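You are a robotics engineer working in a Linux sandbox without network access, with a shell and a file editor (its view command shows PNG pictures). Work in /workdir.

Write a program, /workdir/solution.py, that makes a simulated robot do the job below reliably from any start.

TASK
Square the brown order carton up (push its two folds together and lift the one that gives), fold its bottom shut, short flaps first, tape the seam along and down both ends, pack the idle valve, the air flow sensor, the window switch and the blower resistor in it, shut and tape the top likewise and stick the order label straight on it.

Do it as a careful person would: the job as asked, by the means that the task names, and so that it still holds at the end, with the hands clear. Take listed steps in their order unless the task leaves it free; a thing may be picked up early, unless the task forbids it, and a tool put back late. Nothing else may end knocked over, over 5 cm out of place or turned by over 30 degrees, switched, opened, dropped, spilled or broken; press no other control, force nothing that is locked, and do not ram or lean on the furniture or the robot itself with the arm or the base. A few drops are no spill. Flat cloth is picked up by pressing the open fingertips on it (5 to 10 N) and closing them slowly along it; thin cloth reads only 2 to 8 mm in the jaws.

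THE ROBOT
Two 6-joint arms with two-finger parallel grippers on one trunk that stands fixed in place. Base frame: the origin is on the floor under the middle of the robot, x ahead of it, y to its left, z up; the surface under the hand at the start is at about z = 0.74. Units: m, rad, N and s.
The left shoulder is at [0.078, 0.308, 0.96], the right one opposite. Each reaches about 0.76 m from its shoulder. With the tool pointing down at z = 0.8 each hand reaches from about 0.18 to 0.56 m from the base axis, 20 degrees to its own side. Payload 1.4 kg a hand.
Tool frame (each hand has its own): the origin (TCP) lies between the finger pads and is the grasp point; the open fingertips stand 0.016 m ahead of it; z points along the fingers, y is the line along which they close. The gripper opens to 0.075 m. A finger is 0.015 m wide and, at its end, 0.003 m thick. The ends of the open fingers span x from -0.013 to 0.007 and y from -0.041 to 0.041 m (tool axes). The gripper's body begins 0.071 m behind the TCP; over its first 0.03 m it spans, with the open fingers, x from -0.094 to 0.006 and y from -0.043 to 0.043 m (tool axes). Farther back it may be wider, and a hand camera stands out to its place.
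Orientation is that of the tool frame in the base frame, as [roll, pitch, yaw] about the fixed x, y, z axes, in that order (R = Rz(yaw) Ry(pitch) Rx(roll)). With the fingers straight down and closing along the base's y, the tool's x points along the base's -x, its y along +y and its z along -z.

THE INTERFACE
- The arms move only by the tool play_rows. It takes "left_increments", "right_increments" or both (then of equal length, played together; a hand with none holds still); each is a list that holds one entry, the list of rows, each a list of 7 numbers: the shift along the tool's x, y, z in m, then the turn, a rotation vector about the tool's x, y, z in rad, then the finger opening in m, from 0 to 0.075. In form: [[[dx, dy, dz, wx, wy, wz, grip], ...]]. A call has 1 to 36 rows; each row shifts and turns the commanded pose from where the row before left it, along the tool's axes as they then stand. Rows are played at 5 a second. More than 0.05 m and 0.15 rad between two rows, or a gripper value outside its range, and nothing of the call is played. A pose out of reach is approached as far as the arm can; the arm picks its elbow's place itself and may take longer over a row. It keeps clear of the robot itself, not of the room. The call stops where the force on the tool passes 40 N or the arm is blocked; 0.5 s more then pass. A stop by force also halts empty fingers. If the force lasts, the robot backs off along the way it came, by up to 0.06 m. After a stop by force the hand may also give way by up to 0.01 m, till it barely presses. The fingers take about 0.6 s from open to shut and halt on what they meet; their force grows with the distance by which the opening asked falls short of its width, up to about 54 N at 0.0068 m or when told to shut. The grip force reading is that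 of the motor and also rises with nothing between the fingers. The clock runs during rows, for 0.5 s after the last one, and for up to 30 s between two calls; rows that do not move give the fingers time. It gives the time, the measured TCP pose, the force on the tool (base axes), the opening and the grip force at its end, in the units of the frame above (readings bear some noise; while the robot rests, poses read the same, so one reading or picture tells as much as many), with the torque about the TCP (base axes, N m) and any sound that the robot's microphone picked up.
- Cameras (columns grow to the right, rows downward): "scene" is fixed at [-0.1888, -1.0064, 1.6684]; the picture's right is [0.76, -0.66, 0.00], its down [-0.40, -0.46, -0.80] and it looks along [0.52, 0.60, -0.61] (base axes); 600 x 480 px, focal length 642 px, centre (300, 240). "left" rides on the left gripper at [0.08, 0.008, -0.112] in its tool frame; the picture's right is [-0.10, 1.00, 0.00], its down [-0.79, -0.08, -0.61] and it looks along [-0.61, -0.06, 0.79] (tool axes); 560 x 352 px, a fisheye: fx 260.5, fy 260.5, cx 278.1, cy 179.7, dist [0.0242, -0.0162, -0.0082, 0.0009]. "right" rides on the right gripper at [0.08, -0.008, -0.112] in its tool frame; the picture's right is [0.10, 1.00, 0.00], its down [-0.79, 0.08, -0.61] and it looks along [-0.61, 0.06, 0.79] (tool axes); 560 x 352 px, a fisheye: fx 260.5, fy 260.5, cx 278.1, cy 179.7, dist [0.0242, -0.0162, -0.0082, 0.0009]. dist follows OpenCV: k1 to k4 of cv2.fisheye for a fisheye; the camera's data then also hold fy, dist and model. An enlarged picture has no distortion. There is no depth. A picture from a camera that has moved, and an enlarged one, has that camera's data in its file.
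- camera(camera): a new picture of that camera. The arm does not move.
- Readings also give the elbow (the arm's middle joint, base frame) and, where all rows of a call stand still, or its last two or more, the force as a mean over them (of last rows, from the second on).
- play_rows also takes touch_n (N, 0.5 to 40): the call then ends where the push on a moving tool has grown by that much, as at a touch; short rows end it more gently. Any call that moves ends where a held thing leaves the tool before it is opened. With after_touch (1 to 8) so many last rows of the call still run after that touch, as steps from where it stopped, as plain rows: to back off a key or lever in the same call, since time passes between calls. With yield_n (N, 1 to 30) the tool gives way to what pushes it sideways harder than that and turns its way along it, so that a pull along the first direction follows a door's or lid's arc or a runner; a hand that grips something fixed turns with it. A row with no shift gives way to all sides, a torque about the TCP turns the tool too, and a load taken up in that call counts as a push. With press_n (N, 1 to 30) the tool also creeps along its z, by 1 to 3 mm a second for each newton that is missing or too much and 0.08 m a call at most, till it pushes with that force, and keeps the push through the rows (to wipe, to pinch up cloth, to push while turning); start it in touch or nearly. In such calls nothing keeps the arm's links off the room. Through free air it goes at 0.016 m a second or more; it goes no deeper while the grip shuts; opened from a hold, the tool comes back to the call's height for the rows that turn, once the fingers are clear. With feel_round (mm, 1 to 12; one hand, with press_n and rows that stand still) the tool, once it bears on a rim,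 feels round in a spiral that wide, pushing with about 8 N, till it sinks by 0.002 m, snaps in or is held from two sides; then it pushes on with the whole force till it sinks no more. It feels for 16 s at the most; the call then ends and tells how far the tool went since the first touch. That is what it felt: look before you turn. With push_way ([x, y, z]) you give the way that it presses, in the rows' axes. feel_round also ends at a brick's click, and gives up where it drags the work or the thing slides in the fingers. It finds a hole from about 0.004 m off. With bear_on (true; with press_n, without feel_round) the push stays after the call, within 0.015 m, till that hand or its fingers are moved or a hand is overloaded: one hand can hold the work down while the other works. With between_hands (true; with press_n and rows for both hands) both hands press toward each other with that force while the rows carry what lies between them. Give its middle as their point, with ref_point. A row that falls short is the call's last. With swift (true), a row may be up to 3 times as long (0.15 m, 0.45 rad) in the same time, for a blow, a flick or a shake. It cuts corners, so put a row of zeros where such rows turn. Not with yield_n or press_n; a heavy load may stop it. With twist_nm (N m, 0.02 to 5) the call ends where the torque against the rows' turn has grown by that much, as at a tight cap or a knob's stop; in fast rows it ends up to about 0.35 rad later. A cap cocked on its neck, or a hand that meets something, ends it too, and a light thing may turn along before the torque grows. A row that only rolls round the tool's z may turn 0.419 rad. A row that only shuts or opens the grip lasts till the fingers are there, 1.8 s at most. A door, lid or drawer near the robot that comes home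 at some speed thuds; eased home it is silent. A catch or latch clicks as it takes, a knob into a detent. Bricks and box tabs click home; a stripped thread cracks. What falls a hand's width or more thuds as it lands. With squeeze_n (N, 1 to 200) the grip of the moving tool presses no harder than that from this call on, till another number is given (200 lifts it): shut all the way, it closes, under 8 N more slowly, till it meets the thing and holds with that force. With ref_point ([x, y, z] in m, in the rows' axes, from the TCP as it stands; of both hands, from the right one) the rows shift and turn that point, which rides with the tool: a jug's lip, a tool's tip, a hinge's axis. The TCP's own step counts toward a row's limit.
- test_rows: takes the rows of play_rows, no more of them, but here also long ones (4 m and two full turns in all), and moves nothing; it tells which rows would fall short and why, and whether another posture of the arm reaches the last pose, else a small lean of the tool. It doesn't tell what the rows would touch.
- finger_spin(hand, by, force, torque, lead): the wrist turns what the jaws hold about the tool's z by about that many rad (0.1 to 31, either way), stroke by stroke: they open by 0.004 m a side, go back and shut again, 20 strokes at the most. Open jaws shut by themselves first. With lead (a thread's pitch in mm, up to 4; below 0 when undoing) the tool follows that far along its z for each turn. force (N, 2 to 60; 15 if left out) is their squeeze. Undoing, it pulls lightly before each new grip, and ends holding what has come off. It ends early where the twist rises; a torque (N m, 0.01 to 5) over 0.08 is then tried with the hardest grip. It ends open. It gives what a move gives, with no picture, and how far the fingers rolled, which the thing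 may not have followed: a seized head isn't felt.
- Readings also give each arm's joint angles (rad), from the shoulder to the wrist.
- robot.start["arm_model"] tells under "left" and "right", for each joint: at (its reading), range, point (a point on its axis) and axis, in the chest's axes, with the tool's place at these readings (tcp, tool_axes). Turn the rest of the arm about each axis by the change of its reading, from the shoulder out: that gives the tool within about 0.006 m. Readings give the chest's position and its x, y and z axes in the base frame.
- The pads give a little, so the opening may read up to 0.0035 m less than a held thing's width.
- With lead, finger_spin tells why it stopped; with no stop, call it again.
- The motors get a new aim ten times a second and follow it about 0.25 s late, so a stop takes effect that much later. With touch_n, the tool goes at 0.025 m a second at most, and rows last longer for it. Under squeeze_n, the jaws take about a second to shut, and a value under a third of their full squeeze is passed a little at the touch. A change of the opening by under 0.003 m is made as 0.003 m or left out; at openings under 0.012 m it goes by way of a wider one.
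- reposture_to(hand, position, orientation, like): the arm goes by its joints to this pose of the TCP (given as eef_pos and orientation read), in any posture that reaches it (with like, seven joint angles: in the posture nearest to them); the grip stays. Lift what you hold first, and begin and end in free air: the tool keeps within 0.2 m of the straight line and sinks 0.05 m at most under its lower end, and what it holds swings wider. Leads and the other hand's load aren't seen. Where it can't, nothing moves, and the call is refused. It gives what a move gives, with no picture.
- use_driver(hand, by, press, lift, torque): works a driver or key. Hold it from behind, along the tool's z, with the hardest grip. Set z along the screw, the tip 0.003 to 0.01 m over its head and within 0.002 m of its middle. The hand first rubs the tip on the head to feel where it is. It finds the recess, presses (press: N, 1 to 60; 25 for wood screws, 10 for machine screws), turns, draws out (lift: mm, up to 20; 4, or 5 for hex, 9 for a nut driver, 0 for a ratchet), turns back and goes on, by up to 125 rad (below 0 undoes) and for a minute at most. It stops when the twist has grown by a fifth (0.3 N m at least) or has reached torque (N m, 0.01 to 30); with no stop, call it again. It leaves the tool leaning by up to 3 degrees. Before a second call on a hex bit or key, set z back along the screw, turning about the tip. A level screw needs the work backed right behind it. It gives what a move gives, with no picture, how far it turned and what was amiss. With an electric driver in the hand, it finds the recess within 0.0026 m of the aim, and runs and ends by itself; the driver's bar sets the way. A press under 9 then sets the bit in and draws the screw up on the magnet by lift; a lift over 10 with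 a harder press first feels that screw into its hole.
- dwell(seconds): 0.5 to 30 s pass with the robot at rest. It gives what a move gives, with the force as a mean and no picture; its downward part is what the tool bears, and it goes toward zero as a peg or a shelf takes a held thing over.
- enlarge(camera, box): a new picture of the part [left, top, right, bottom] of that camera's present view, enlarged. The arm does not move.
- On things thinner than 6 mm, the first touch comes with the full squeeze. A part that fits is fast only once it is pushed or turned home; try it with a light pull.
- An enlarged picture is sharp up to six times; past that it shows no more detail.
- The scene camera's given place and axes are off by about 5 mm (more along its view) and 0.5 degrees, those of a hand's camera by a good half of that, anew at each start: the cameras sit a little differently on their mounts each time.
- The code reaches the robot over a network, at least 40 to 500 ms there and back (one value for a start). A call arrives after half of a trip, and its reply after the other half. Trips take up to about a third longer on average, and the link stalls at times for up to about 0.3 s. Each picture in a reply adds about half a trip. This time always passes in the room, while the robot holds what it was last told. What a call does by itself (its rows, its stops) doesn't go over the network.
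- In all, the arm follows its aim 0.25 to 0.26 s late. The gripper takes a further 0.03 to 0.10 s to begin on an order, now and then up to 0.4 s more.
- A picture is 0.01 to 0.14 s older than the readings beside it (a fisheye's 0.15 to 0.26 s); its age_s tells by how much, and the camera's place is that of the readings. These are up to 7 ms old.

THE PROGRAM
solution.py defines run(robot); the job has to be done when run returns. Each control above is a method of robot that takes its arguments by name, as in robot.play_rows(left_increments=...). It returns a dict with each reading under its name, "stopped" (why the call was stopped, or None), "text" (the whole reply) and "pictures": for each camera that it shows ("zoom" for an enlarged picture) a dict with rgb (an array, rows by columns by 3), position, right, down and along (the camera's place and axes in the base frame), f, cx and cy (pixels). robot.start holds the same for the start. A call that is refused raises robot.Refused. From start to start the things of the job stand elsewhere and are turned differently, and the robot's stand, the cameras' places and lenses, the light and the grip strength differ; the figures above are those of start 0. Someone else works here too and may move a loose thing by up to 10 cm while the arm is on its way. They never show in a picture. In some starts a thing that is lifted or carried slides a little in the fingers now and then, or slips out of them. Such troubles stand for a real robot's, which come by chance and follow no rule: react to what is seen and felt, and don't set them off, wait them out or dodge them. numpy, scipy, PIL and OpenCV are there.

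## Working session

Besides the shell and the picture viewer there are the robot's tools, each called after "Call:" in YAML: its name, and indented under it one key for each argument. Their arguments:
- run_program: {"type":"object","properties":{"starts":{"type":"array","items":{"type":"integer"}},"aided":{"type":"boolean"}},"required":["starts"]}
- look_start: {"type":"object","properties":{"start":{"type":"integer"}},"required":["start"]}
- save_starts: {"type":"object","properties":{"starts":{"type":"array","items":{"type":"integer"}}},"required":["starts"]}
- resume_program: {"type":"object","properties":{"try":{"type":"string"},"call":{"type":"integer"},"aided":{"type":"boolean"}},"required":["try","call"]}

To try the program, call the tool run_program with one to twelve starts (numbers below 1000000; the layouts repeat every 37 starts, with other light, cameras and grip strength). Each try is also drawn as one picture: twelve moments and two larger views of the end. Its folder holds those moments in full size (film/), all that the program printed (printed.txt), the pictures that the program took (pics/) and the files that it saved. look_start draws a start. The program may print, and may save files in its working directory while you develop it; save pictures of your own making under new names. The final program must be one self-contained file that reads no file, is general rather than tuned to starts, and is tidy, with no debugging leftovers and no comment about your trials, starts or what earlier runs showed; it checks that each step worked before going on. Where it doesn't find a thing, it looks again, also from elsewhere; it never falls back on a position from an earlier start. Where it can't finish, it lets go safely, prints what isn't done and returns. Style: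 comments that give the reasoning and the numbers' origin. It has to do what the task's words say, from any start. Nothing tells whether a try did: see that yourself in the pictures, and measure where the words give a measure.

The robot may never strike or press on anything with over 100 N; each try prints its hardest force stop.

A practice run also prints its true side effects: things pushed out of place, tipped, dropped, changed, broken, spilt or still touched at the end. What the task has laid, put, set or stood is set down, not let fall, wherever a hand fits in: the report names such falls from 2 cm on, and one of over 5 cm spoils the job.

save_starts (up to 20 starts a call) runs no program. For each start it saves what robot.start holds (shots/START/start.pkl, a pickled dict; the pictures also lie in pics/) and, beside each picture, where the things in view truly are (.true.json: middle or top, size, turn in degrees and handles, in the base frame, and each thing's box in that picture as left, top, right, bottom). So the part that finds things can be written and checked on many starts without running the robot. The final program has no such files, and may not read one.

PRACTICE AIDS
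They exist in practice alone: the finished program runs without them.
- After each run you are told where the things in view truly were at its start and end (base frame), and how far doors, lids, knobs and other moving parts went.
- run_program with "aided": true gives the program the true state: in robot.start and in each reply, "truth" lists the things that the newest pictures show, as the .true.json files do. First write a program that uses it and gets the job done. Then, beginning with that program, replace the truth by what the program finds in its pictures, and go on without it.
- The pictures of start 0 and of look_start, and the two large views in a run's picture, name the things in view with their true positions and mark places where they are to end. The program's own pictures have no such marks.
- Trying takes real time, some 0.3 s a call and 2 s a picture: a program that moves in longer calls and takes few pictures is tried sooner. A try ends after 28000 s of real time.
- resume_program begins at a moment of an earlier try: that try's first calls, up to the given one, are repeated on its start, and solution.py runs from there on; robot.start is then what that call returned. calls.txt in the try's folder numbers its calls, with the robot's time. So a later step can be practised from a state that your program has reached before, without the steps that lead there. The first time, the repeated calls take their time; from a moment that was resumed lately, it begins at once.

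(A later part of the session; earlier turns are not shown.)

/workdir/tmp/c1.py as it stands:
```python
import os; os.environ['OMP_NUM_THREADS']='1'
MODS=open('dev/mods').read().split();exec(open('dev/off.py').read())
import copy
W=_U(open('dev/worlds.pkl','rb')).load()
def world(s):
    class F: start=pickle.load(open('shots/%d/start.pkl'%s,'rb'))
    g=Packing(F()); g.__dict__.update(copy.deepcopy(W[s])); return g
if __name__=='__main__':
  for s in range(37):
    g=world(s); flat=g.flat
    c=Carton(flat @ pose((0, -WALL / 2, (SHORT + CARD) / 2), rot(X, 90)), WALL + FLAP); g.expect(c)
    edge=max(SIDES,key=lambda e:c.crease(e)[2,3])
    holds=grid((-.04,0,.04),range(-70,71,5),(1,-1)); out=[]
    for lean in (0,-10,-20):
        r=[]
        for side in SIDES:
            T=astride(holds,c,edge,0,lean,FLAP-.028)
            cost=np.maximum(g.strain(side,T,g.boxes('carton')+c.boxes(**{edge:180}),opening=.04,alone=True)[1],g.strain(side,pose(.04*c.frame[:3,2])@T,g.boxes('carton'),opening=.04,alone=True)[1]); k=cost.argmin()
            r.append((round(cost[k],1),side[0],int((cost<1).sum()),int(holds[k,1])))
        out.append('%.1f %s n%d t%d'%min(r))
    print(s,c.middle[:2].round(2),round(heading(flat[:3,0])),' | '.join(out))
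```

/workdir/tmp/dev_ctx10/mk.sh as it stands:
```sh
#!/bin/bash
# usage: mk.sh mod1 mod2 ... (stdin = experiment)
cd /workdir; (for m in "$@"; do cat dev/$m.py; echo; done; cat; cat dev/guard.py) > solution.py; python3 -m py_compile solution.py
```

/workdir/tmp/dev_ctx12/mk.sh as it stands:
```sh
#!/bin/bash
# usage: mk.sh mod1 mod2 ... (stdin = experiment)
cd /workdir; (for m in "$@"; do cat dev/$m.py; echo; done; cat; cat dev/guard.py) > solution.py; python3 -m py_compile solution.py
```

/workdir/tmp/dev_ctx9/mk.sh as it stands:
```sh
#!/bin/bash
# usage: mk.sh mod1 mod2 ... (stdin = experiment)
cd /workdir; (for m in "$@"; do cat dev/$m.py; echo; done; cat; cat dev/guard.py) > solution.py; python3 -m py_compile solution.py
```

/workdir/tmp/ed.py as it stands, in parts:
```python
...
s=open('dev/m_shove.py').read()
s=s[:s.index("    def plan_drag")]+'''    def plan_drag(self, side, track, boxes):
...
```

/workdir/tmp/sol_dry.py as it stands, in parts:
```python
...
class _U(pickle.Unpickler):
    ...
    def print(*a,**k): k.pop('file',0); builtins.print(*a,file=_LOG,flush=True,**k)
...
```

Call:
resume_program:
  try: "082_start66"
  call: 200
  aided: true

```text
start 66: the program ran to its end; ended at 552 s after 32 calls; force stops 0; side effects: none; picture: runs/084_start66/film.png
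truly, at the start (base frame, m): brown order carton middle [0.499, -0.179, 0.734], turned -76.0 degrees; idle valve middle [0.757, -0.128, 0.75], turned 103.0 degrees; brown order carton inside top [0.456, -0.189, 0.821], turned -76.0 degrees; air flow sensor middle [0.597, 0.058, 0.745], turned 2.0 degrees; window switch middle [0.475, 0.014, 0.748], turned -21.0 degrees; blower resistor middle [0.468, 0.131, 0.747], turned -107.0 degrees; order label middle [0.759, 0.041, 0.808], turned -128.0 degrees; brown order carton left bottom flap middle [0.404, -0.165, 0.741], turned to 0.0 degrees (shut 90.0, open 0.0); brown order carton front bottom flap middle [0.408, -0.201, 0.734], turned to 0.0 degrees (shut 90.0, open 0.0); brown order carton left wall middle [0.491, -0.144, 0.741], turned to 2.0 degrees (shut 90.0, open 0.0); brown order carton back bottom flap middle [0.448, -0.366, 0.744], turned to 0.0 degrees (shut 90.0, open 0.0); brown order carton left top flap middle [0.578, -0.123, 0.741], turned to 0.0 degrees (shut 90.0, open 0.0); brown order carton back wall middle [0.539, -0.344, 0.744], turned to 178.0 degrees (shut 90.0, open 0.0); brown order carton front top flap middle [0.59, -0.157, 0.734], turned to 0.0 degrees (shut 90.0, open 0.0); brown order carton back top flap middle [0.63, -0.322, 0.744], turned to 0.0 degrees (shut 90.0, open 0.0)
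truly, at the end (base frame, m): brown order carton middle [0.45, -0.285, 0.869], turned -40.0 degrees; idle valve middle [0.757, -0.128, 0.75], turned 103.0 degrees; brown order carton inside top [0.505, -0.218, 0.913], turned -40.0 degrees; air flow sensor middle [0.597, 0.058, 0.745], turned 2.0 degrees; window switch middle [0.475, 0.014, 0.748], turned -21.0 degrees; blower resistor middle [0.468, 0.131, 0.747], turned -107.0 degrees; order label middle [0.759, 0.041, 0.808], turned -128.0 degrees; brown order carton front bottom flap middle [0.468, -0.263, 0.953], turned to 40.1 degrees (shut 90.0, open 0.0); brown order carton left bottom flap middle [0.447, -0.171, 0.917], turned to 88.7 degrees (shut 90.0, open 0.0); brown order carton right bottom flap middle [0.57, -0.269, 0.914], turned to 92.5 degrees (shut 90.0, open 0.0); brown order carton back bottom flap middle [0.545, -0.181, 0.947], turned to 50.7 degrees (shut 90.0, open 0.0); brown order carton left wall middle [0.414, -0.142, 0.869], turned to 87.7 degrees (shut 90.0, open 0.0); brown order carton front top flap middle [0.451, -0.284, 0.775], turned to 1.3 degrees (shut 90.0, open 0.0); brown order carton right wall middle [0.602, -0.298, 0.869], turned to 87.7 degrees (shut 90.0, open 0.0)
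truly, parts that move: brown order carton left bottom flap turns from 90 (shut) to 0 (open) degrees: 0 at the start, 0 to 94.1 on the way, 88.7 at the end; brown order carton front bottom flap turns from 90 (shut) to 0 (open) degrees: 0 at the start, 0 to 40.1 on the way, 40.1 at the end; brown order carton left wall turns from 90 (shut) to 0 (open) degrees: 2 at the start, 2 to 88.7 on the way, 87.7 at the end; brown order carton back bottom flap turns from 90 (shut) to 0 (open) degrees: 0 at the start, 0 to 56.2 on the way, 50.7 at the end; brown order carton left top flap turns from 90 (shut) to 0 (open) degrees: 0 at the start, -0.1 to 0 on the way, -0.1 at the end; brown order carton back wall turns from 90 (shut) to 0 (open) degrees: 178 at the start, 91.3 to 178 on the way, 92.3 at the end; brown order carton front top flap turns from 90 (shut) to 0 (open) degrees: 0 at the start, 0 to 1.3 on the way, 1.3 at the end; brown order carton back top flap turns from 90 (shut) to 0 (open) degrees: 0 at the start, -0.6 to 0.9 on the way, -0.5 at the end
FAILED step 5 x
```

```bash
cd /workdir; d=$(ls -d runs/084*); head -16 $d/log.txt | cut -c1-150; cp $d/x.png tmp/a.png
```

```text
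== 5 taping the bottom [200] t=506
SAVED gun0 after call 200 t=506
beside left[   0.3  1051.21] [(45, 0, 0)]
[[-0.707  0.     0.707 -0.091]
 [-0.     1.     0.     0.   ]
 [-0.707  0.    -0.707  0.013]
 [ 0.     0.     0.     1.   ]]
   l above err [-2.  4. -7.] [ 7. -8.  2.]
      bbf=51 fbf=40 lbf=88 rbf=93 lw=89  box [ 0.512 -0.201  0.869] yaw -41.4 z [ 0.01  0.01 -1.  ]
   l half err [ -4.  16. -17.] [ 5. -4.  4.]
      bbf=55 fbf=40 lbf=88 rbf=93 lw=89  box [ 0.509 -0.203  0.869] yaw -40.4 z [ 0.01  0.02 -1.  ]
   l down err [ 6. 13.  7.] [-1.  1. 17.]
      bbf=51 fbf=40 lbf=94 rbf=93 lw=88  box [ 0.509 -0.212  0.869] yaw -39.4 z [ 0.02  0.04 -1.  ]
   l 16 err [ 5. 15.  3.] [-5.  4. 21.]
      bbf=51 fbf=40 lbf=94 rbf=93 lw=88  box [ 0.509 -0.212  0.869] yaw -39.4 z [ 0.02  0.04 -1.  ]
Traceback (most recent call last):
```

View /workdir/tmp/a.png

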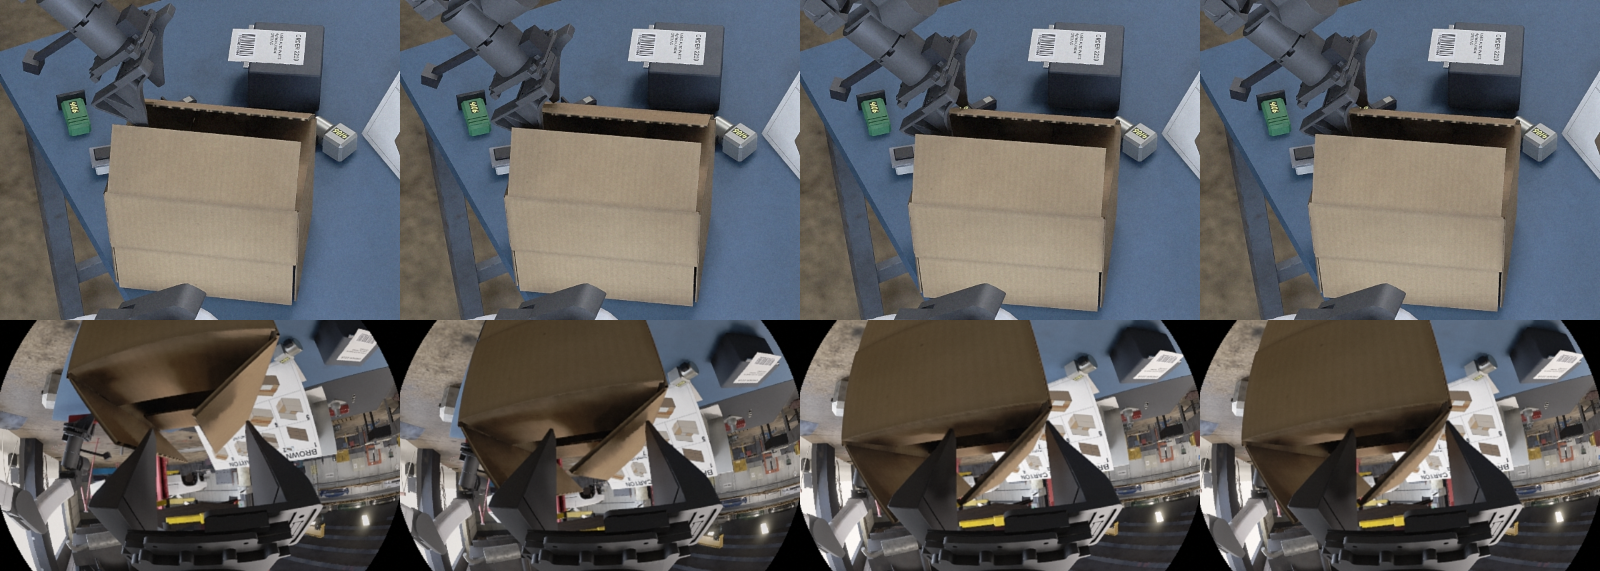

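```bash
cd /workdir && cat > dev/lf.py <<'E'
"""lf.py rundirs: long flap strokes"""
import sys,re
for d in sys.argv[1:]:
    L=open(d+'/log.txt').read().split('\n')
    for i,l in enumerate(L):
        if 'SAVED short' in l:
            out=d.split('start')[1]+'@'+l.split()[4]+':'; n=0
            for m in L[i+1:]:
                if m.startswith('stroke_flap'): out+=' | '+m.split()[1][0]+str(min(enumerate(map(float,re.search(r'\[(.*?)\]',m)[1].split())),key=lambda x:x[1]))
                elif re.match(r'   [lr] (88|harder) ',m): out+=' %s(%s)'%(m.split()[1],','.join(str(int(float(v))) for v in re.search(r'err \[(.*?)\]',m)[1].split()))
                elif 'seen [' in m: out+=' ['+' '.join(re.findall(r'[a-z]{2}f=\d+',m))+']'
                elif 'MISSED' in m: out+=' M'
                elif 'SAVED held' in m or 'SAVED short' in m: break
            print(out)
E
python3 dev/lf.py runs/082_* runs/079_start4[06] | cut -c1-230
```

```text
41@202: | r(0, 0.03) 88(-4,-1,-7) [fbf=46 lbf=87 rbf=92] | l(0, 2.48) 88(-1,8,-13) [bbf=50 fbf=37 rbf=92]
42@132: | r(0, 0.02) 88(-6,1,-7) [fbf=46 lbf=87 rbf=92] | l(0, 1.68) 88(3,8,-9) [bbf=49 fbf=38 lbf=88 rbf=92]
42@445: | r(0, 0.05) 88(-9,4,-1) [btf=43 ltf=85 rtf=90] | l(0, 1.71) M [btf=38 ftf=35 ltf=87 rtf=90] [btf=38 ftf=35 ltf=87 rtf=90] [btf=38 ftf=35 ltf=87 rtf=90]
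47@274: | r(0, 0.08) 88(2,-6,-7) [fbf=47 lbf=87 rbf=96] | l(0, 1.89) 88(8,5,1) [bbf=46 fbf=41 lbf=88 rbf=95]
47@586: | r(0, 0.02) 88(-6,1,-7) [btf=46 ltf=86 rtf=92] | l(0, 1.8) 88(-11,-5,25) harder(-18,-8,7) [btf=35 ftf=8 ltf=85 rtf=91] | l(0, 1.69) 88(-19,-15,19) harder(-30,-8,-31) [btf=36 ftf=49 ltf=88 rtf=92]
50@123: | r(0, 0.07) 88(1,-6,-5) [bbf=46 lbf=92 rbf=86] | l(0, 0.28) 88(5,5,-3) [bbf=44 fbf=50 lbf=92 rbf=88]
50@517: | r(0, 0.09) 88(9,-9,-7) [ftf=45 ltf=89 rtf=86] | l(0, 0.64) 88(-12,-4,-10) [btf=46 ftf=44 ltf=89 rtf=88]
53@233: | r(0, 0.02) 88(-4,-1,-7) [fbf=45 lbf=86 rbf=93] | l(0, 1.02) 88(1,6,-7) [bbf=50 fbf=46 rbf=93]
60@167: | r(0, 0.01) 88(-9,0,-6) [fbf=45 lbf=85] | l(0, 0.33) 88(-6,5,-17) [bbf=46 fbf=42 lbf=88]
62@154: | r(0, 0.01) 88(-6,-1,-5) [fbf=46 lbf=86] | l(0, 0.76) 88(-2,5,-8) [bbf=50 fbf=41 lbf=88]
64@108: | r(0, 0.01) 88(-10,2,-8) [fbf=46 lbf=87] | l(0, 0.33) 88(-2,-3,-4) [bbf=49 fbf=44 lbf=88] [bbf=49 fbf=44 lbf=88]
64@594: | r(0, 0.01) 88(-6,-3,-8) [btf=45 ltf=85 rtf=90] | l(0, 0.37) 88(-2,5,-4) [btf=44 ftf=49 ltf=88 rtf=89]
66@125: | r(0, 0.02) 88(-5,0,-4) [fbf=47 lbf=86 rbf=93] | l(0, 0.97) 88(6,4,4) [bbf=51 fbf=39 lbf=88 rbf=93] [bbf=51 fbf=39 lbf=88 rbf=93]
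83@140: | r(0, 0.06) 88(-1,-3,-5) [fbf=46 lbf=87 rbf=92] | l(0, 0.25) 88(1,8,-8) [bbf=49 fbf=46]
83@483: | r(0, 0.01) 88(-6,1,-6) [btf=45 ltf=85 rtf=90] | l(0, 0.4) 88(-11,2,-10) [btf=45 ftf=48 ltf=88 rtf=90]
40@112: | r(0, 0.02) 88(-6,1,-5) [fbf=45 lbf=88] | l(0, 1.65) 88(-4,4,-8) [bbf=48 fbf=44 lbf=87] [bbf=48 fbf=44 lbf=87]
40@436: | r(0, 0.04) 88(0,-7,-7) [btf=45 ltf=87 rtf=91] | l(0, 1.71) [btf=45 ftf=19 ltf=87 rtf=91] | l(0, 1.7) 88(20,16,21) [btf=45 ftf=40 ltf=87 rtf=90]
46@120: | r(0, 0.01) 88(-7,2,-6) [fbf=46 lbf=86 rbf=92] | l(0, 0.25) 88(0,6,-11) [bbf=50 fbf=44 lbf=88 rbf=92] [bbf=50 fbf=44 lbf=88 rbf=92]
46@499: | r(0, 0.02) [btf=16 ltf=86 rtf=80] | l(0, 0.24) [btf=16 ltf=85 rtf=80] | l(0, 0.23) [btf=16 ltf=84 rtf=80] | l(0, 0.52) [btf=16 ltf=83 rtf=80] | l(0, 1.0) [btf=16 ltf=83 rtf=80]
```

```bash
cd /workdir && for s in 42 47 83; do echo "## $s"; sed -n '/SAVED short4/,$p' runs/082_start$s/log.txt | grep -A11 -B2 -m1 "^stroke_flap left" | grep -v rivals | cut -c1-175; done; cat tmp/st.py
```

```text
## 42
  seen [459] t=1205 match 0.976 [ 0.44  -0.252  0.786] yaw -55.1 shear 0.0 moved [1. 1.] | true btf=43 ltf=85 rtf=90 lw=88 [ 5.  5. -5.] 0.9
stroke_flap left[1.71 4.63  inf 4.18] [(83, -61, 2), (78, -59, 3), (66, -58, -5), (62, -55, -6), (57, -54, -6), (53, -53, 3)]
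   l 0.0 err [-7.  2. -3.] [-2.  3.  8.]
   l 15 err [ 1.  7. -2.] [1. 3. 6.]
   l 30 err [21. -3.  2.] [ 8. -6.  9.]
   l 50 err [34.  6. 20.] [-4.  8. 12.]
   >> [466] stopped in row 10 (left hand): the force on the tool passed its limit at 40 N (the readings are from after the stop); the commanded pose is now the measured one
MISSED stopped in row 10 (left hand): the force on the tool passed its limit at 40 N (the readings are from after the stop); the commanded pose is now the measured one
   >> [470] right hand out of reach, approached as far as the arm can: row 7 (row 7: joint 4 at its end (1 is at the shoulder); short by 0.004 m and 0.0 rad)
  seen [476] t=1251 match 0.785 [ 0.442 -0.239  0.786] yaw -47.8 shear 0.0 moved [ 2. 13.] | true btf=38 ftf=35 ltf=87 rtf=90 lw=89 [ 4.  0. -6.] 0.6
  seen [480] t=1257 match 0.711 [ 0.441 -0.237  0.786] yaw -48.0 shear 0.0 moved [ 1. 15.] | true btf=38 ftf=35 ltf=87 rtf=90 lw=89 [ 2.  2. -6.] 0.5
  seen [484] t=1264 match 0.703 [ 0.44  -0.238  0.786] yaw -47.8 shear 0.0 moved [ 1. 14.] | true btf=38 ftf=35 ltf=87 rtf=90 lw=89 [ 2.  1. -6.] 0.6
Traceback (most recent call last):
## 47
  seen [600] t=1599 match 0.960 [ 0.502 -0.188  0.797] yaw -46.5 shear 0.0 moved [1. 0.] | true btf=46 ltf=86 rtf=92 lw=89 [-7. -7. -3.] -0.0
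stroke_flap left[1.8  4.31  inf 5.05] [(60, -57, 76), (61, -55, 74), (63, -54, 63), (64, -52, 51), (62, -63, 53), (58, -62, 63)]
   l 0.0 err [-31. -11.  -7.] [ 3. -1. 11.]
   l 15 err [-53.   0. -59.] [2. 0. 1.]
   l 30 err [-41.   9. -63.] [-9.  9.  8.]
   l 50 err [-30.   9. -40.] [-10.  10.   8.]
   l 70 err [-16.  -3.  -2.] [-8.  6. 11.]
   l 88 err [-11.  -5.  25.] [-6.  7. 17.]
   l harder err [-18.  -8.   7.] [ 1. -4. 27.]
  seen [614] t=1637 match 0.990 [ 0.512 -0.206  0.797] yaw -44.2 shear 0.0 moved [  9. -17.] | true btf=35 ftf=8 ltf=85 rtf=91 lw=89 [-11.  -8.  -3.] -1.3
stroke_flap left[1.69 6.92  inf 4.97] [(77, -59, 3), (78, -59, 3), (66, -57, -5), (63, -44, -18), (59, -42, -18), (54, -41, -9)]
   l 12 err [-34. -15.  -8.] [ 0.  1. 10.]
## 83
  seen [497] t=1208 match 0.915 [ 0.475 -0.152  0.789] yaw -44.9 shear 0.0 moved [0. 0.] | true btf=45 ltf=85 rtf=90 lw=88 [ 1.  5. -7.] 0.3
stroke_flap left[0.4  4.06  inf 4.5 ] [(59, -71, 62), (55, -68, 61), (52, -66, 59), (55, -64, 56), (51, -63, 54), (47, -62, 64)]
   l 0.0 err [-12.   0.  -5.] [0. 2. 8.]
   l 15 err [-3.  7. -5.] [-6.  7. 11.]
   l 30 err [ 2. 10. -1.] [-5.  7. 13.]
   l 50 err [-10.  -1. -13.] [ 5. -5.  6.]
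   l 70 err [-13.   0. -28.] [-7.  2.  5.]
   l 88 err [-11.   2. -10.] [-6.  6.  8.]
  seen [511] t=1240 match 0.985 [ 0.47  -0.157  0.789] yaw -44.7 shear 0.0 moved [-6. -4.] | true btf=45 ftf=48 ltf=88 rtf=90 lw=89 [-5.  2. -7.] 0.4
SAVED s9 after call 511 t=1240
== 9 taping the top [511] t=1240
  work cost 0.0
exec(open('tmp/c1.py').read().split("if __name")[0])
DRY=True
def state(run,name):
    class F: start=pickle.load(open('shots/1/start.pkl','rb'))
    g=Job(F()); load(g,run,name); return g
```

```bash
cd /workdir && ls dev && wc -l dev/*.py && cat dev/go.sh && cat dev/mods && ls runs | tail -20
```

```text
base.py
dbg.py
dry.py
go.sh
guard.py
kin.py
last.sh
lay.py
lf.py
lg.sh
m_arm.py
m_body.py
m_carry.py
m_carton.py
m_erect.py
m_eyes.py
m_find.py
m_fold.py
m_job.py
m_kin.py
m_label.py
m_pack.py
m_plan.py
m_shove.py
m_tape.py
m_things.py
m_view.py
mk.sh
mods
mont.py
off.py
old_twist.py
p.sh
seen.sh
stubs.py
sub.py
sum.sh
tp.py
worlds.pkl
x_fold.py
x_gun.py
x_run.py
   121 dev/base.py
    96 dev/dbg.py
    40 dev/dry.py
     4 dev/guard.py
    81 dev/kin.py
    24 dev/lay.py
    14 dev/lf.py
   183 dev/m_arm.py
    72 dev/m_body.py
   163 dev/m_carry.py
    57 dev/m_carton.py
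   150 dev/m_erect.py
   116 dev/m_eyes.py
   221 dev/m_find.py
   127 dev/m_fold.py
    35 dev/m_job.py
   178 dev/m_kin.py
   149 dev/m_label.py
   179 dev/m_pack.py
   209 dev/m_plan.py
   132 dev/m_shove.py
   288 dev/m_tape.py
    43 dev/m_things.py
   139 dev/m_view.py
    14 dev/mont.py
    18 dev/off.py
    54 dev/old_twist.py
    58 dev/stubs.py
     2 dev/sub.py
    14 dev/tp.py
    46 dev/x_fold.py
     0 dev/x_gun.py
    21 dev/x_run.py
  3048 total
#!/bin/bash
# go.sh 'settings' : build the dev program
cd /workdir; echo "$1" | dev/mk.sh $(cat dev/mods) x_run
m_kin m_arm m_body m_plan m_view m_eyes m_carton m_things m_find m_shove m_erect m_fold m_carry m_tape m_pack m_label m_job dbg x_fold
079_start46
079_start49
080_start40
081_start10
081_start29
081_start4
082_start37
082_start41
082_start42
082_start47
082_start50
082_start53
082_start60
082_start62
082_start64
082_start66
082_start81
082_start83
083_start66
084_start66
```

```bash
cd /workdir && cat dev/m_tape.py
```

```text
# ------------------------------------------------------------------ taping

ROLLING = 7.0                                 # N; the tape takes from about 4 N on
RIPS = 14                                     # one for each 0.025 of tape that takes: two on each end and ten along the seam


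def gun_grip(slant, rolled=False, along=-0.052):
    """The tool in the gun's frame: on the handle, slant degrees to it, and if rolled with the camera towards the nose."""
    return pose((along, HANDLE_Y, -0.003), frame_zy(rot(Y, slant) @ X, -Y if rolled else Y))


def gun_at(along, height, lean):
    """The gun in the carton's frame, its roller over the seam, its handle leaning towards the near end."""
    R = frame_zx(-Y, rot(Y, -lean) @ -Z)
    return held_at((along, 0, height), R, ROLLER)


# Where the roller goes, as place along the seam, height over it and the handle's lean: up the far end,
# along the seam and down the near end. There the handle has to lean over, or the roll would meet the carton.
OFF_WALL, OFF_TOP = LONG / 2 + CARD + ROLLER_RADIUS, CARD / 2 + ROLLER_RADIUS
UP = [(OFF_WALL, -0.037, 0), (OFF_WALL, -0.01, 5)]
ALONG = [(0.112, OFF_TOP, 15), (0.04, OFF_TOP, 20), (-0.02, OFF_TOP, 24), (-0.07, OFF_TOP, 32), (-0.115, OFF_TOP, 40)]
DOWN = [(-OFF_WALL, -0.014, 52), (-OFF_WALL, -0.034, 52)]
OUTERMOST = [(0.165, -0.037, 0), (0.138, 0.025, 12), (-0.15, 0.022, 52), (-0.137, -0.06, 52), (-0.142, -0.06, 27), (-0.17, -0.04, 32)]
CUT = (42, 36, 31, 27, 23)                    # as the handle is raised, the blade meets the tape at about 36 degrees
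TAPING_GRIP = gun_grip(75, True)
PLAIN_GRIPS = np.array([gun_grip(slant, False, along) for along in (-0.052, -0.085, -0.12) for slant in (75, 90, 60, 45, 32)])


def gun_load(grip):
    return np.c_[at(inv(grip), GUN_BALLS[:, :3]), GUN_BALLS[:, 3]]


class Taping(Carrying):

    def taping_costs(self, frames):
        """How hard the taping is with the carton in each frame. The left arm has to pass the gun on the
        seam's left, so the seam points about at its shoulder, and the right arm must not come round the far end."""
        left, right = (np.linalg.inv(frames) @ (*FOOT[side], 1) for side in SIDES)
        costs = over(length(left[:, :2]) - 0.62, 0.06) + over(-left[:, 1], 0.07) + over(right[:, 0] + 0.1, 0.04)
        poses = frames[costs < 30, None] @ [gun_at(*station) @ TAPING_GRIP for station in UP + ALONG[::4] + DOWN + OUTERMOST]
        costs[costs < 30] += self.strain(RIGHT, poses, self.boxes("carton", "gun"), opening=0.022, alone=True, load=gun_load(TAPING_GRIP)[2:])[1].max(1)
        return np.minimum(costs, 30) + over(0.07 - self.room_round(frames, hull(self.carton.height)), 0.035)

    def working_costs(self, frames):
        """The same, if the carton drifts as it does while its flaps are folded: by some 0.02 and 6 degrees."""
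        return np.mean([self.taping_costs(frames @ standing(0, y, yaw, 0)) for y, yaw in product((-0.015, 0.015), (-4, 8))], 0)

    def workplace(self):
        """Where the carton stands best, and the cost there."""
        places = self.places(range(-80, 1, 5))[0]
        places = places[np.argsort(self.taping_costs(places))[:300]]
        costs = self.working_costs(places) + 2 * remoteness(places, self.carton.frame)
        note(self, RIGHT, [places[costs.argmin()] @ gun_at(*UP[0]) @ TAPING_GRIP], [costs.min()])
        return places[costs.argmin()], costs.min()

    def to_workplace(self, costs_of):
        for attempt in range(9):
            now = costs_of(self.carton.frame[None])[0] if self.carton.frame[2, 2] > 0.5 else np.inf
            print('  work cost %.1f' % now)
            if now < 1.2:
                return
            goal, best = self.workplace()
            if now < 1.2 * best + 0.8 + 0.3 * attempt:
                return
            self.move_towards(goal)
        raise Failed("the carton cannot be brought within reach")

    def fold_flaps(self):
        """Once one long flap is down, it holds both short ones."""
        for attempt in range(6):
            if self.carton.folded[RIGHT] >= 45:
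                if self.fold_long_flap(LEFT):
                    return
                continue
            self.to_workplace(self.working_costs)
            for edge in ENDS:
                self.stroke_flap(edge)
                self.find_carton(**{edge: 60 if self.carton.folded[edge] == 0 else 80})
            self.squeeze_crease(FAR, 160, 4 + 5 * attempt)
            self.find_carton(far=90)
            self.to_workplace(self.working_costs)
            save(self, 'short%d' % self.packed)
            if self.fold_long_flap(RIGHT):
                self.carton.folded[NEAR] = 85
        raise Failed("the long flaps do not fold")

    def look_for_gun(self):
        self.solids["gun"], views = gun_boxes(self.gun), []
        points = np.vstack(corners_of(self.solids["gun"]))
        self.make_room(RIGHT)
        for again in range(5):
            views.append(self.look_at(RIGHT, points, 0.3 + 0.05 * again, again))
            with suppress(Failed):
                if again and self.find_gun(views[-2:]):
                    return
        raise Failed("the tape gun is not in sight")

    def grip_costs(self, places, grips):
        """For the gun lying in each place, how hard each grip is."""
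        poses = (places[:, None] @ grips).reshape(-1, 4, 4)
        costs = [self.strain(RIGHT, pose(z * Z) @ poses, self.boxes("gun"), touching=6, opening=0.06, alone=True)[1] for z in (0, 0.05)]
        return np.maximum(*costs).reshape(len(places), -1) + 0.07 * np.arange(len(grips))

    def shift_gun(self, place):
        costs = self.grip_costs(np.array([self.gun, place]), PLAIN_GRIPS).max(0)
        note(self, RIGHT, [self.gun @ PLAIN_GRIPS[costs.argmin()]], [costs.min()])
        self.take_gun(PLAIN_GRIPS[costs.argmin()])
        self.lay_gun(place)
        self.look_for_gun()

    def shifting_costs(self, places):
        """How hard it is to lay the gun in each place, with a grip that also suits it where it lies."""
        taking = self.grip_costs(self.gun[None], PLAIN_GRIPS)[0]
        best = np.argsort(taking)[:3]
        return np.maximum(self.grip_costs(places, PLAIN_GRIPS[best]), taking[best]).min(1)

    def lay_gun_ready(self):
        """For taping the hand has to hold the gun the other way round, which the wrist seldom allows where it lies.
        So it is first laid down turned, well clear of the carton. If its handle is out of reach, it is dragged nearer."""
        for _ in range(3):
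            if self.shifting_costs(self.gun[None])[0] > 3.5:
                self.gun = self.draw_in(self.gun, self.solids["gun"], GUN_TOP, 14, lambda places: self.grip_costs(places, PLAIN_GRIPS).min(1))
                self.look_for_gun()
        places = all_standing(np.arange(0.27, 0.6, 0.03), np.arange(-0.78, -0.35, 0.03), range(0, 101, 10), self.gun[2, 3])
        corners = at_each(places, np.vstack(corners_of(gun_boxes(pose()))))
        room = {name: np.min([box.distance(corners).min(1) for box in boxes], 0) for name, boxes in self.solids.items() if boxes and name != "gun"}
        costs = (self.grip_costs(places, TAPING_GRIP[None])[:, 0] + self.shifting_costs(places) + 2 * remoteness(places, self.gun)
                 + over(0.02 - within(self.outline, corners).min(1), 0.03) + over(0.17 - room["carton"], 0.06)
                 + over(0.05 - np.min([*room.values()], 0), 0.02))
        note(self, RIGHT, [places[costs.argmin()] @ TAPING_GRIP], [costs.min()])
        self.shift_gun(places[costs.argmin()])

    def clear_gun(self):
        """It is picked up early if it cramps the hand that lifts the fold."""
        if self.plan_opening(self.flat)[3] > 1.3 and min(box.distance(at(self.flat, FOLDS[1])) for box in self.solids["gun"]) < 0.12:
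            self.look_for_gun()
            self.lay_gun_ready()

    def fetch_gun(self):
        self.look_for_gun()
        if self.grip_costs(self.gun[None], TAPING_GRIP[None])[0, 0] > 1.5:
            self.lay_gun_ready()
        self.take_gun(TAPING_GRIP)

    def return_gun(self):
        """It is laid as near to its old place as the arm reaches, and dragged the rest of the way."""
        inward = unit((FOOT[RIGHT] - self.gun_home[:3, 3]) * (1, 1, 0))
        places = pose(np.arange(0, 0.12, 0.015)[:, None] * inward) @ self.gun_home
        self.look_for_gun()
        for attempt in range(5):
            distance, turn = apart(self.gun, self.gun_home)
            if distance < 0.02 + 0.005 * attempt and turn < 0.15 + 0.07 * attempt:
                return
            k = (self.shifting_costs(places) + 40 * remoteness(places, self.gun_home)).argmin()
            if k > 1 and distance < 0.015 * k + 0.02 and turn < 0.2:
                self.drag({RIGHT: np.linspace(at(self.gun, GUN_TOP), at(self.gun_home, GUN_TOP), 3)}, 14, self.boxes("gun"))
                self.gun = self.gun_home
                self.look_for_gun()
            else:
                self.shift_gun(places[k])
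        print("The tape gun is not quite back in its place.")

    def take_gun(self, grip):
        arm, T = self.arm[RIGHT], self.gun @ grip
        self.go(RIGHT, pose(0.05 * Z) @ T, 0.06)
        handle = Patch(self.look(RIGHT), "red", T[:3, 3], 0.15).under([at(self.gun, GUN_SHAPE[1])])
        print('  handle %.2f' % agreement(handle), np.abs(handle).sum())
        if agreement(handle) < -0.1:
            raise Missed("the tape gun has been moved")
        self.line({RIGHT: T}, pace=0.012)
        self.settle(RIGHT)
        self.grasp(RIGHT, (0.018, 0.026), 200)
        self.gun_hold, into_tool = grip, inv(grip)
        arm.weight, arm.weight_at, arm.push_at = GUN_WEIGHT, at(into_tool, GUN_BALANCE), at(into_tool, ROLLER)
        arm.load = gun_load(grip)
        del self.solids["gun"]
        self.line({RIGHT: pose(0.03 * Z) @ T}, pace=0.012)
        gun_error(self)

    def lay_gun(self, place):
        self.make_room(RIGHT)
        self.set_down(RIGHT, [pose(z * Z) @ place @ self.gun_hold for z in (0.045, 0)])
        self.gun, self.solids["gun"] = place, gun_boxes(place)

    def rolling(self, station):
        return self.carton.frame @ gun_at(*station) @ self.gun_hold

    def holding_pose(self, options, opening, stations, lift):
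        boxes = self.boxes("carton") + self.carton.boxes(left=90, right=90, near=90, far=90)
        return self.beside(LEFT, options, lift, boxes, opening, [*map(self.rolling, stations)])

    def hold_flaps(self):
        """The long flaps spring back to 45 degrees. The open left hand presses them shut, one with each finger."""
        along, skew, lean, turned = grid((-0.08, -0.06, -0.04), range(-20, 21, 10), range(-30, 61, 5), (1, -1)).T
        way, lean = arm_plane(np.radians(skew)), np.radians(lean)[:, None]
        R = frame_zy(np.sin(lean) * way[0] - np.cos(lean) * Z, turned[:, None] * way[1])
        T = self.holding_pose(self.carton.frame @ held_at(along[:, None] * X + CARD / 2 * Z, R), OPEN, UP + ALONG[:2], 0.06)
        self.go(LEFT, pose(0.07 * Z) @ T, OPEN)
        self.settle(LEFT)
        self.line({LEFT: T}, pace=0.008, push={LEFT: -10 * Z})
        self.stay([LEFT], 4, push={LEFT: -16 * Z})
        self.carton.folded = dict.fromkeys(INWARD, 90)
        self.expect(self.carton)

    def hold_beside(self):
        """The shut left hand on the left flap, near its wall."""
        spots = at(self.carton.frame, grid((-0.06, -0.02, 0.02), (0.055, 0.068), [CARD / 2]))
        options = np.concatenate([held_at(spot, attitudes(LEFT, spot, range(10, 61, 5), rolls=range(-90, 91, 30))) for spot in spots])
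        T = self.holding_pose(options, 0, ALONG[1:] + DOWN + [(-0.14, -0.06, 27)], 0.025)
        self.line({LEFT: pose(0.03 * Z) @ self.arm[LEFT].aim}, pace=0.006, push={LEFT: 0 * Z})
        self.go(LEFT, pose(0.025 * Z) @ T, 0)
        self.line({LEFT: T}, pace=0.006)
        self.stay([LEFT], 5, push={LEFT: -16 * Z})

    def roller(self):
        """Where it is, in the carton's frame."""
        return at(inv(self.carton.frame) @ self.arm[RIGHT].tool, self.arm[RIGHT].push_at)

    def press_roller(self, station, push):
        self.line({RIGHT: self.rolling(station)}, pace=0.005)
        self.stay([RIGHT], 4, push={RIGHT: self.carton.frame[:3, :3] @ push})
        gun_error(self)

    def roll(self, *stations):
        """The drag bends the wrist aside, by about 0.006 for each newton. So the hand pushes back towards the seam."""
        for station in stations:
            back = np.clip(-self.roller()[1] / 0.006, -2, 2) * self.carton.frame[:3, 1]
            self.line({RIGHT: self.rolling(station)}, pace=0.005, push={RIGHT: self.arm[RIGHT].push + back})
            gun_error(self)

    def swing(self, *stations):
        """Round a corner through the air, for the roller would jump off the edge."""
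        self.line({RIGHT: self.rolling(stations[0])}, pace=0.003, push={RIGHT: 0 * Z})
        self.line({RIGHT: [*map(self.rolling, stations[1:])]}, pace=0.008)

    def lay_strip(self):
        """The tape rips off its roll as it takes, and snaps when it is cut. Tells whether one whole strip was heard."""
        self.hold_flaps(); save(self, 'held%d' % self.packed)
        self.go(RIGHT, self.rolling((0.165, *UP[0][1:])))
        self.settle(RIGHT)
        self.heard = ""
        self.press_roller(UP[0], -6 * X)
        self.roll(UP[1])
        # The touch tells where the ends are; the joints give unseen by 0.005 under this push.
        self.carton.frame = self.carton.frame @ pose(np.clip(self.roller()[0] - OFF_WALL + 0.006, -0.015, 0.025) * X)
        self.swing((0.14, 0, 8), (0.138, 0.025, 12), (0.112, 0.028, 15))
        self.press_roller(ALONG[0], -ROLLING * Z)
        self.roll(ALONG[1])
        self.hold_beside()
        self.roll(*ALONG[2:])
        self.swing((-0.12, 0.025, 42), (-0.145, 0.022, 52), (-0.15, -0.014, 52))
        wanted = max(self.heard.count("rip") + 2, RIPS)
        self.press_roller(DOWN[0], 6 * X)
        self.roll(DOWN[1])
        depth = DOWN[-1][1]
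        for _ in range(7):
            if self.heard.count("rip") < wanted and "snap" not in self.heard:
                depth -= 0.006
                self.line({RIGHT: self.rolling((-OFF_WALL, depth, 52))}, rest=1)
        gun_error(self)
        for k, lean in enumerate(CUT):
            self.line({RIGHT: self.rolling((-OFF_WALL - 0.0015 * k, depth - 0.003 * (k + 1), lean))}, pace=0.006, rest=1)
            gun_error(self)
            if self.heard.endswith("snap"):
                break
        self.swing((-0.155, depth - 0.01, 32), (-0.17, -0.04, 32))
        self.line({LEFT: pose(0.04 * Z) @ self.arm[LEFT].aim}, pace=0.006, push={LEFT: 0 * Z})
        return max(strip.count("rip") for strip in self.heard.split("snap")) >= RIPS

    def tape_seam(self):
        """The tape only takes within half its width of the seam. After a broken strip the gun is aimed a little aside."""
        for aside in (0, 0.007, -0.007, 0):
            self.to_workplace(self.taping_costs)
            self.fetch_gun(); save(self, 'gun%d' % self.packed)
            sprung, whole = self.carton.moved(), False
            self.carton.frame = self.carton.frame @ pose(aside * Y)
            try:
                whole = self.lay_strip()
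                self.lay_gun(self.gun)
            except Missed as trouble:
                print('MISSED', trouble)
                self.let_go()
            if self.find_carton([sprung]) > 0.3 and self.carton.folded[LEFT] == 90 and whole:
                self.taped, self.carton.shear = True, 0
                return
        raise Failed("the tape does not take")
```

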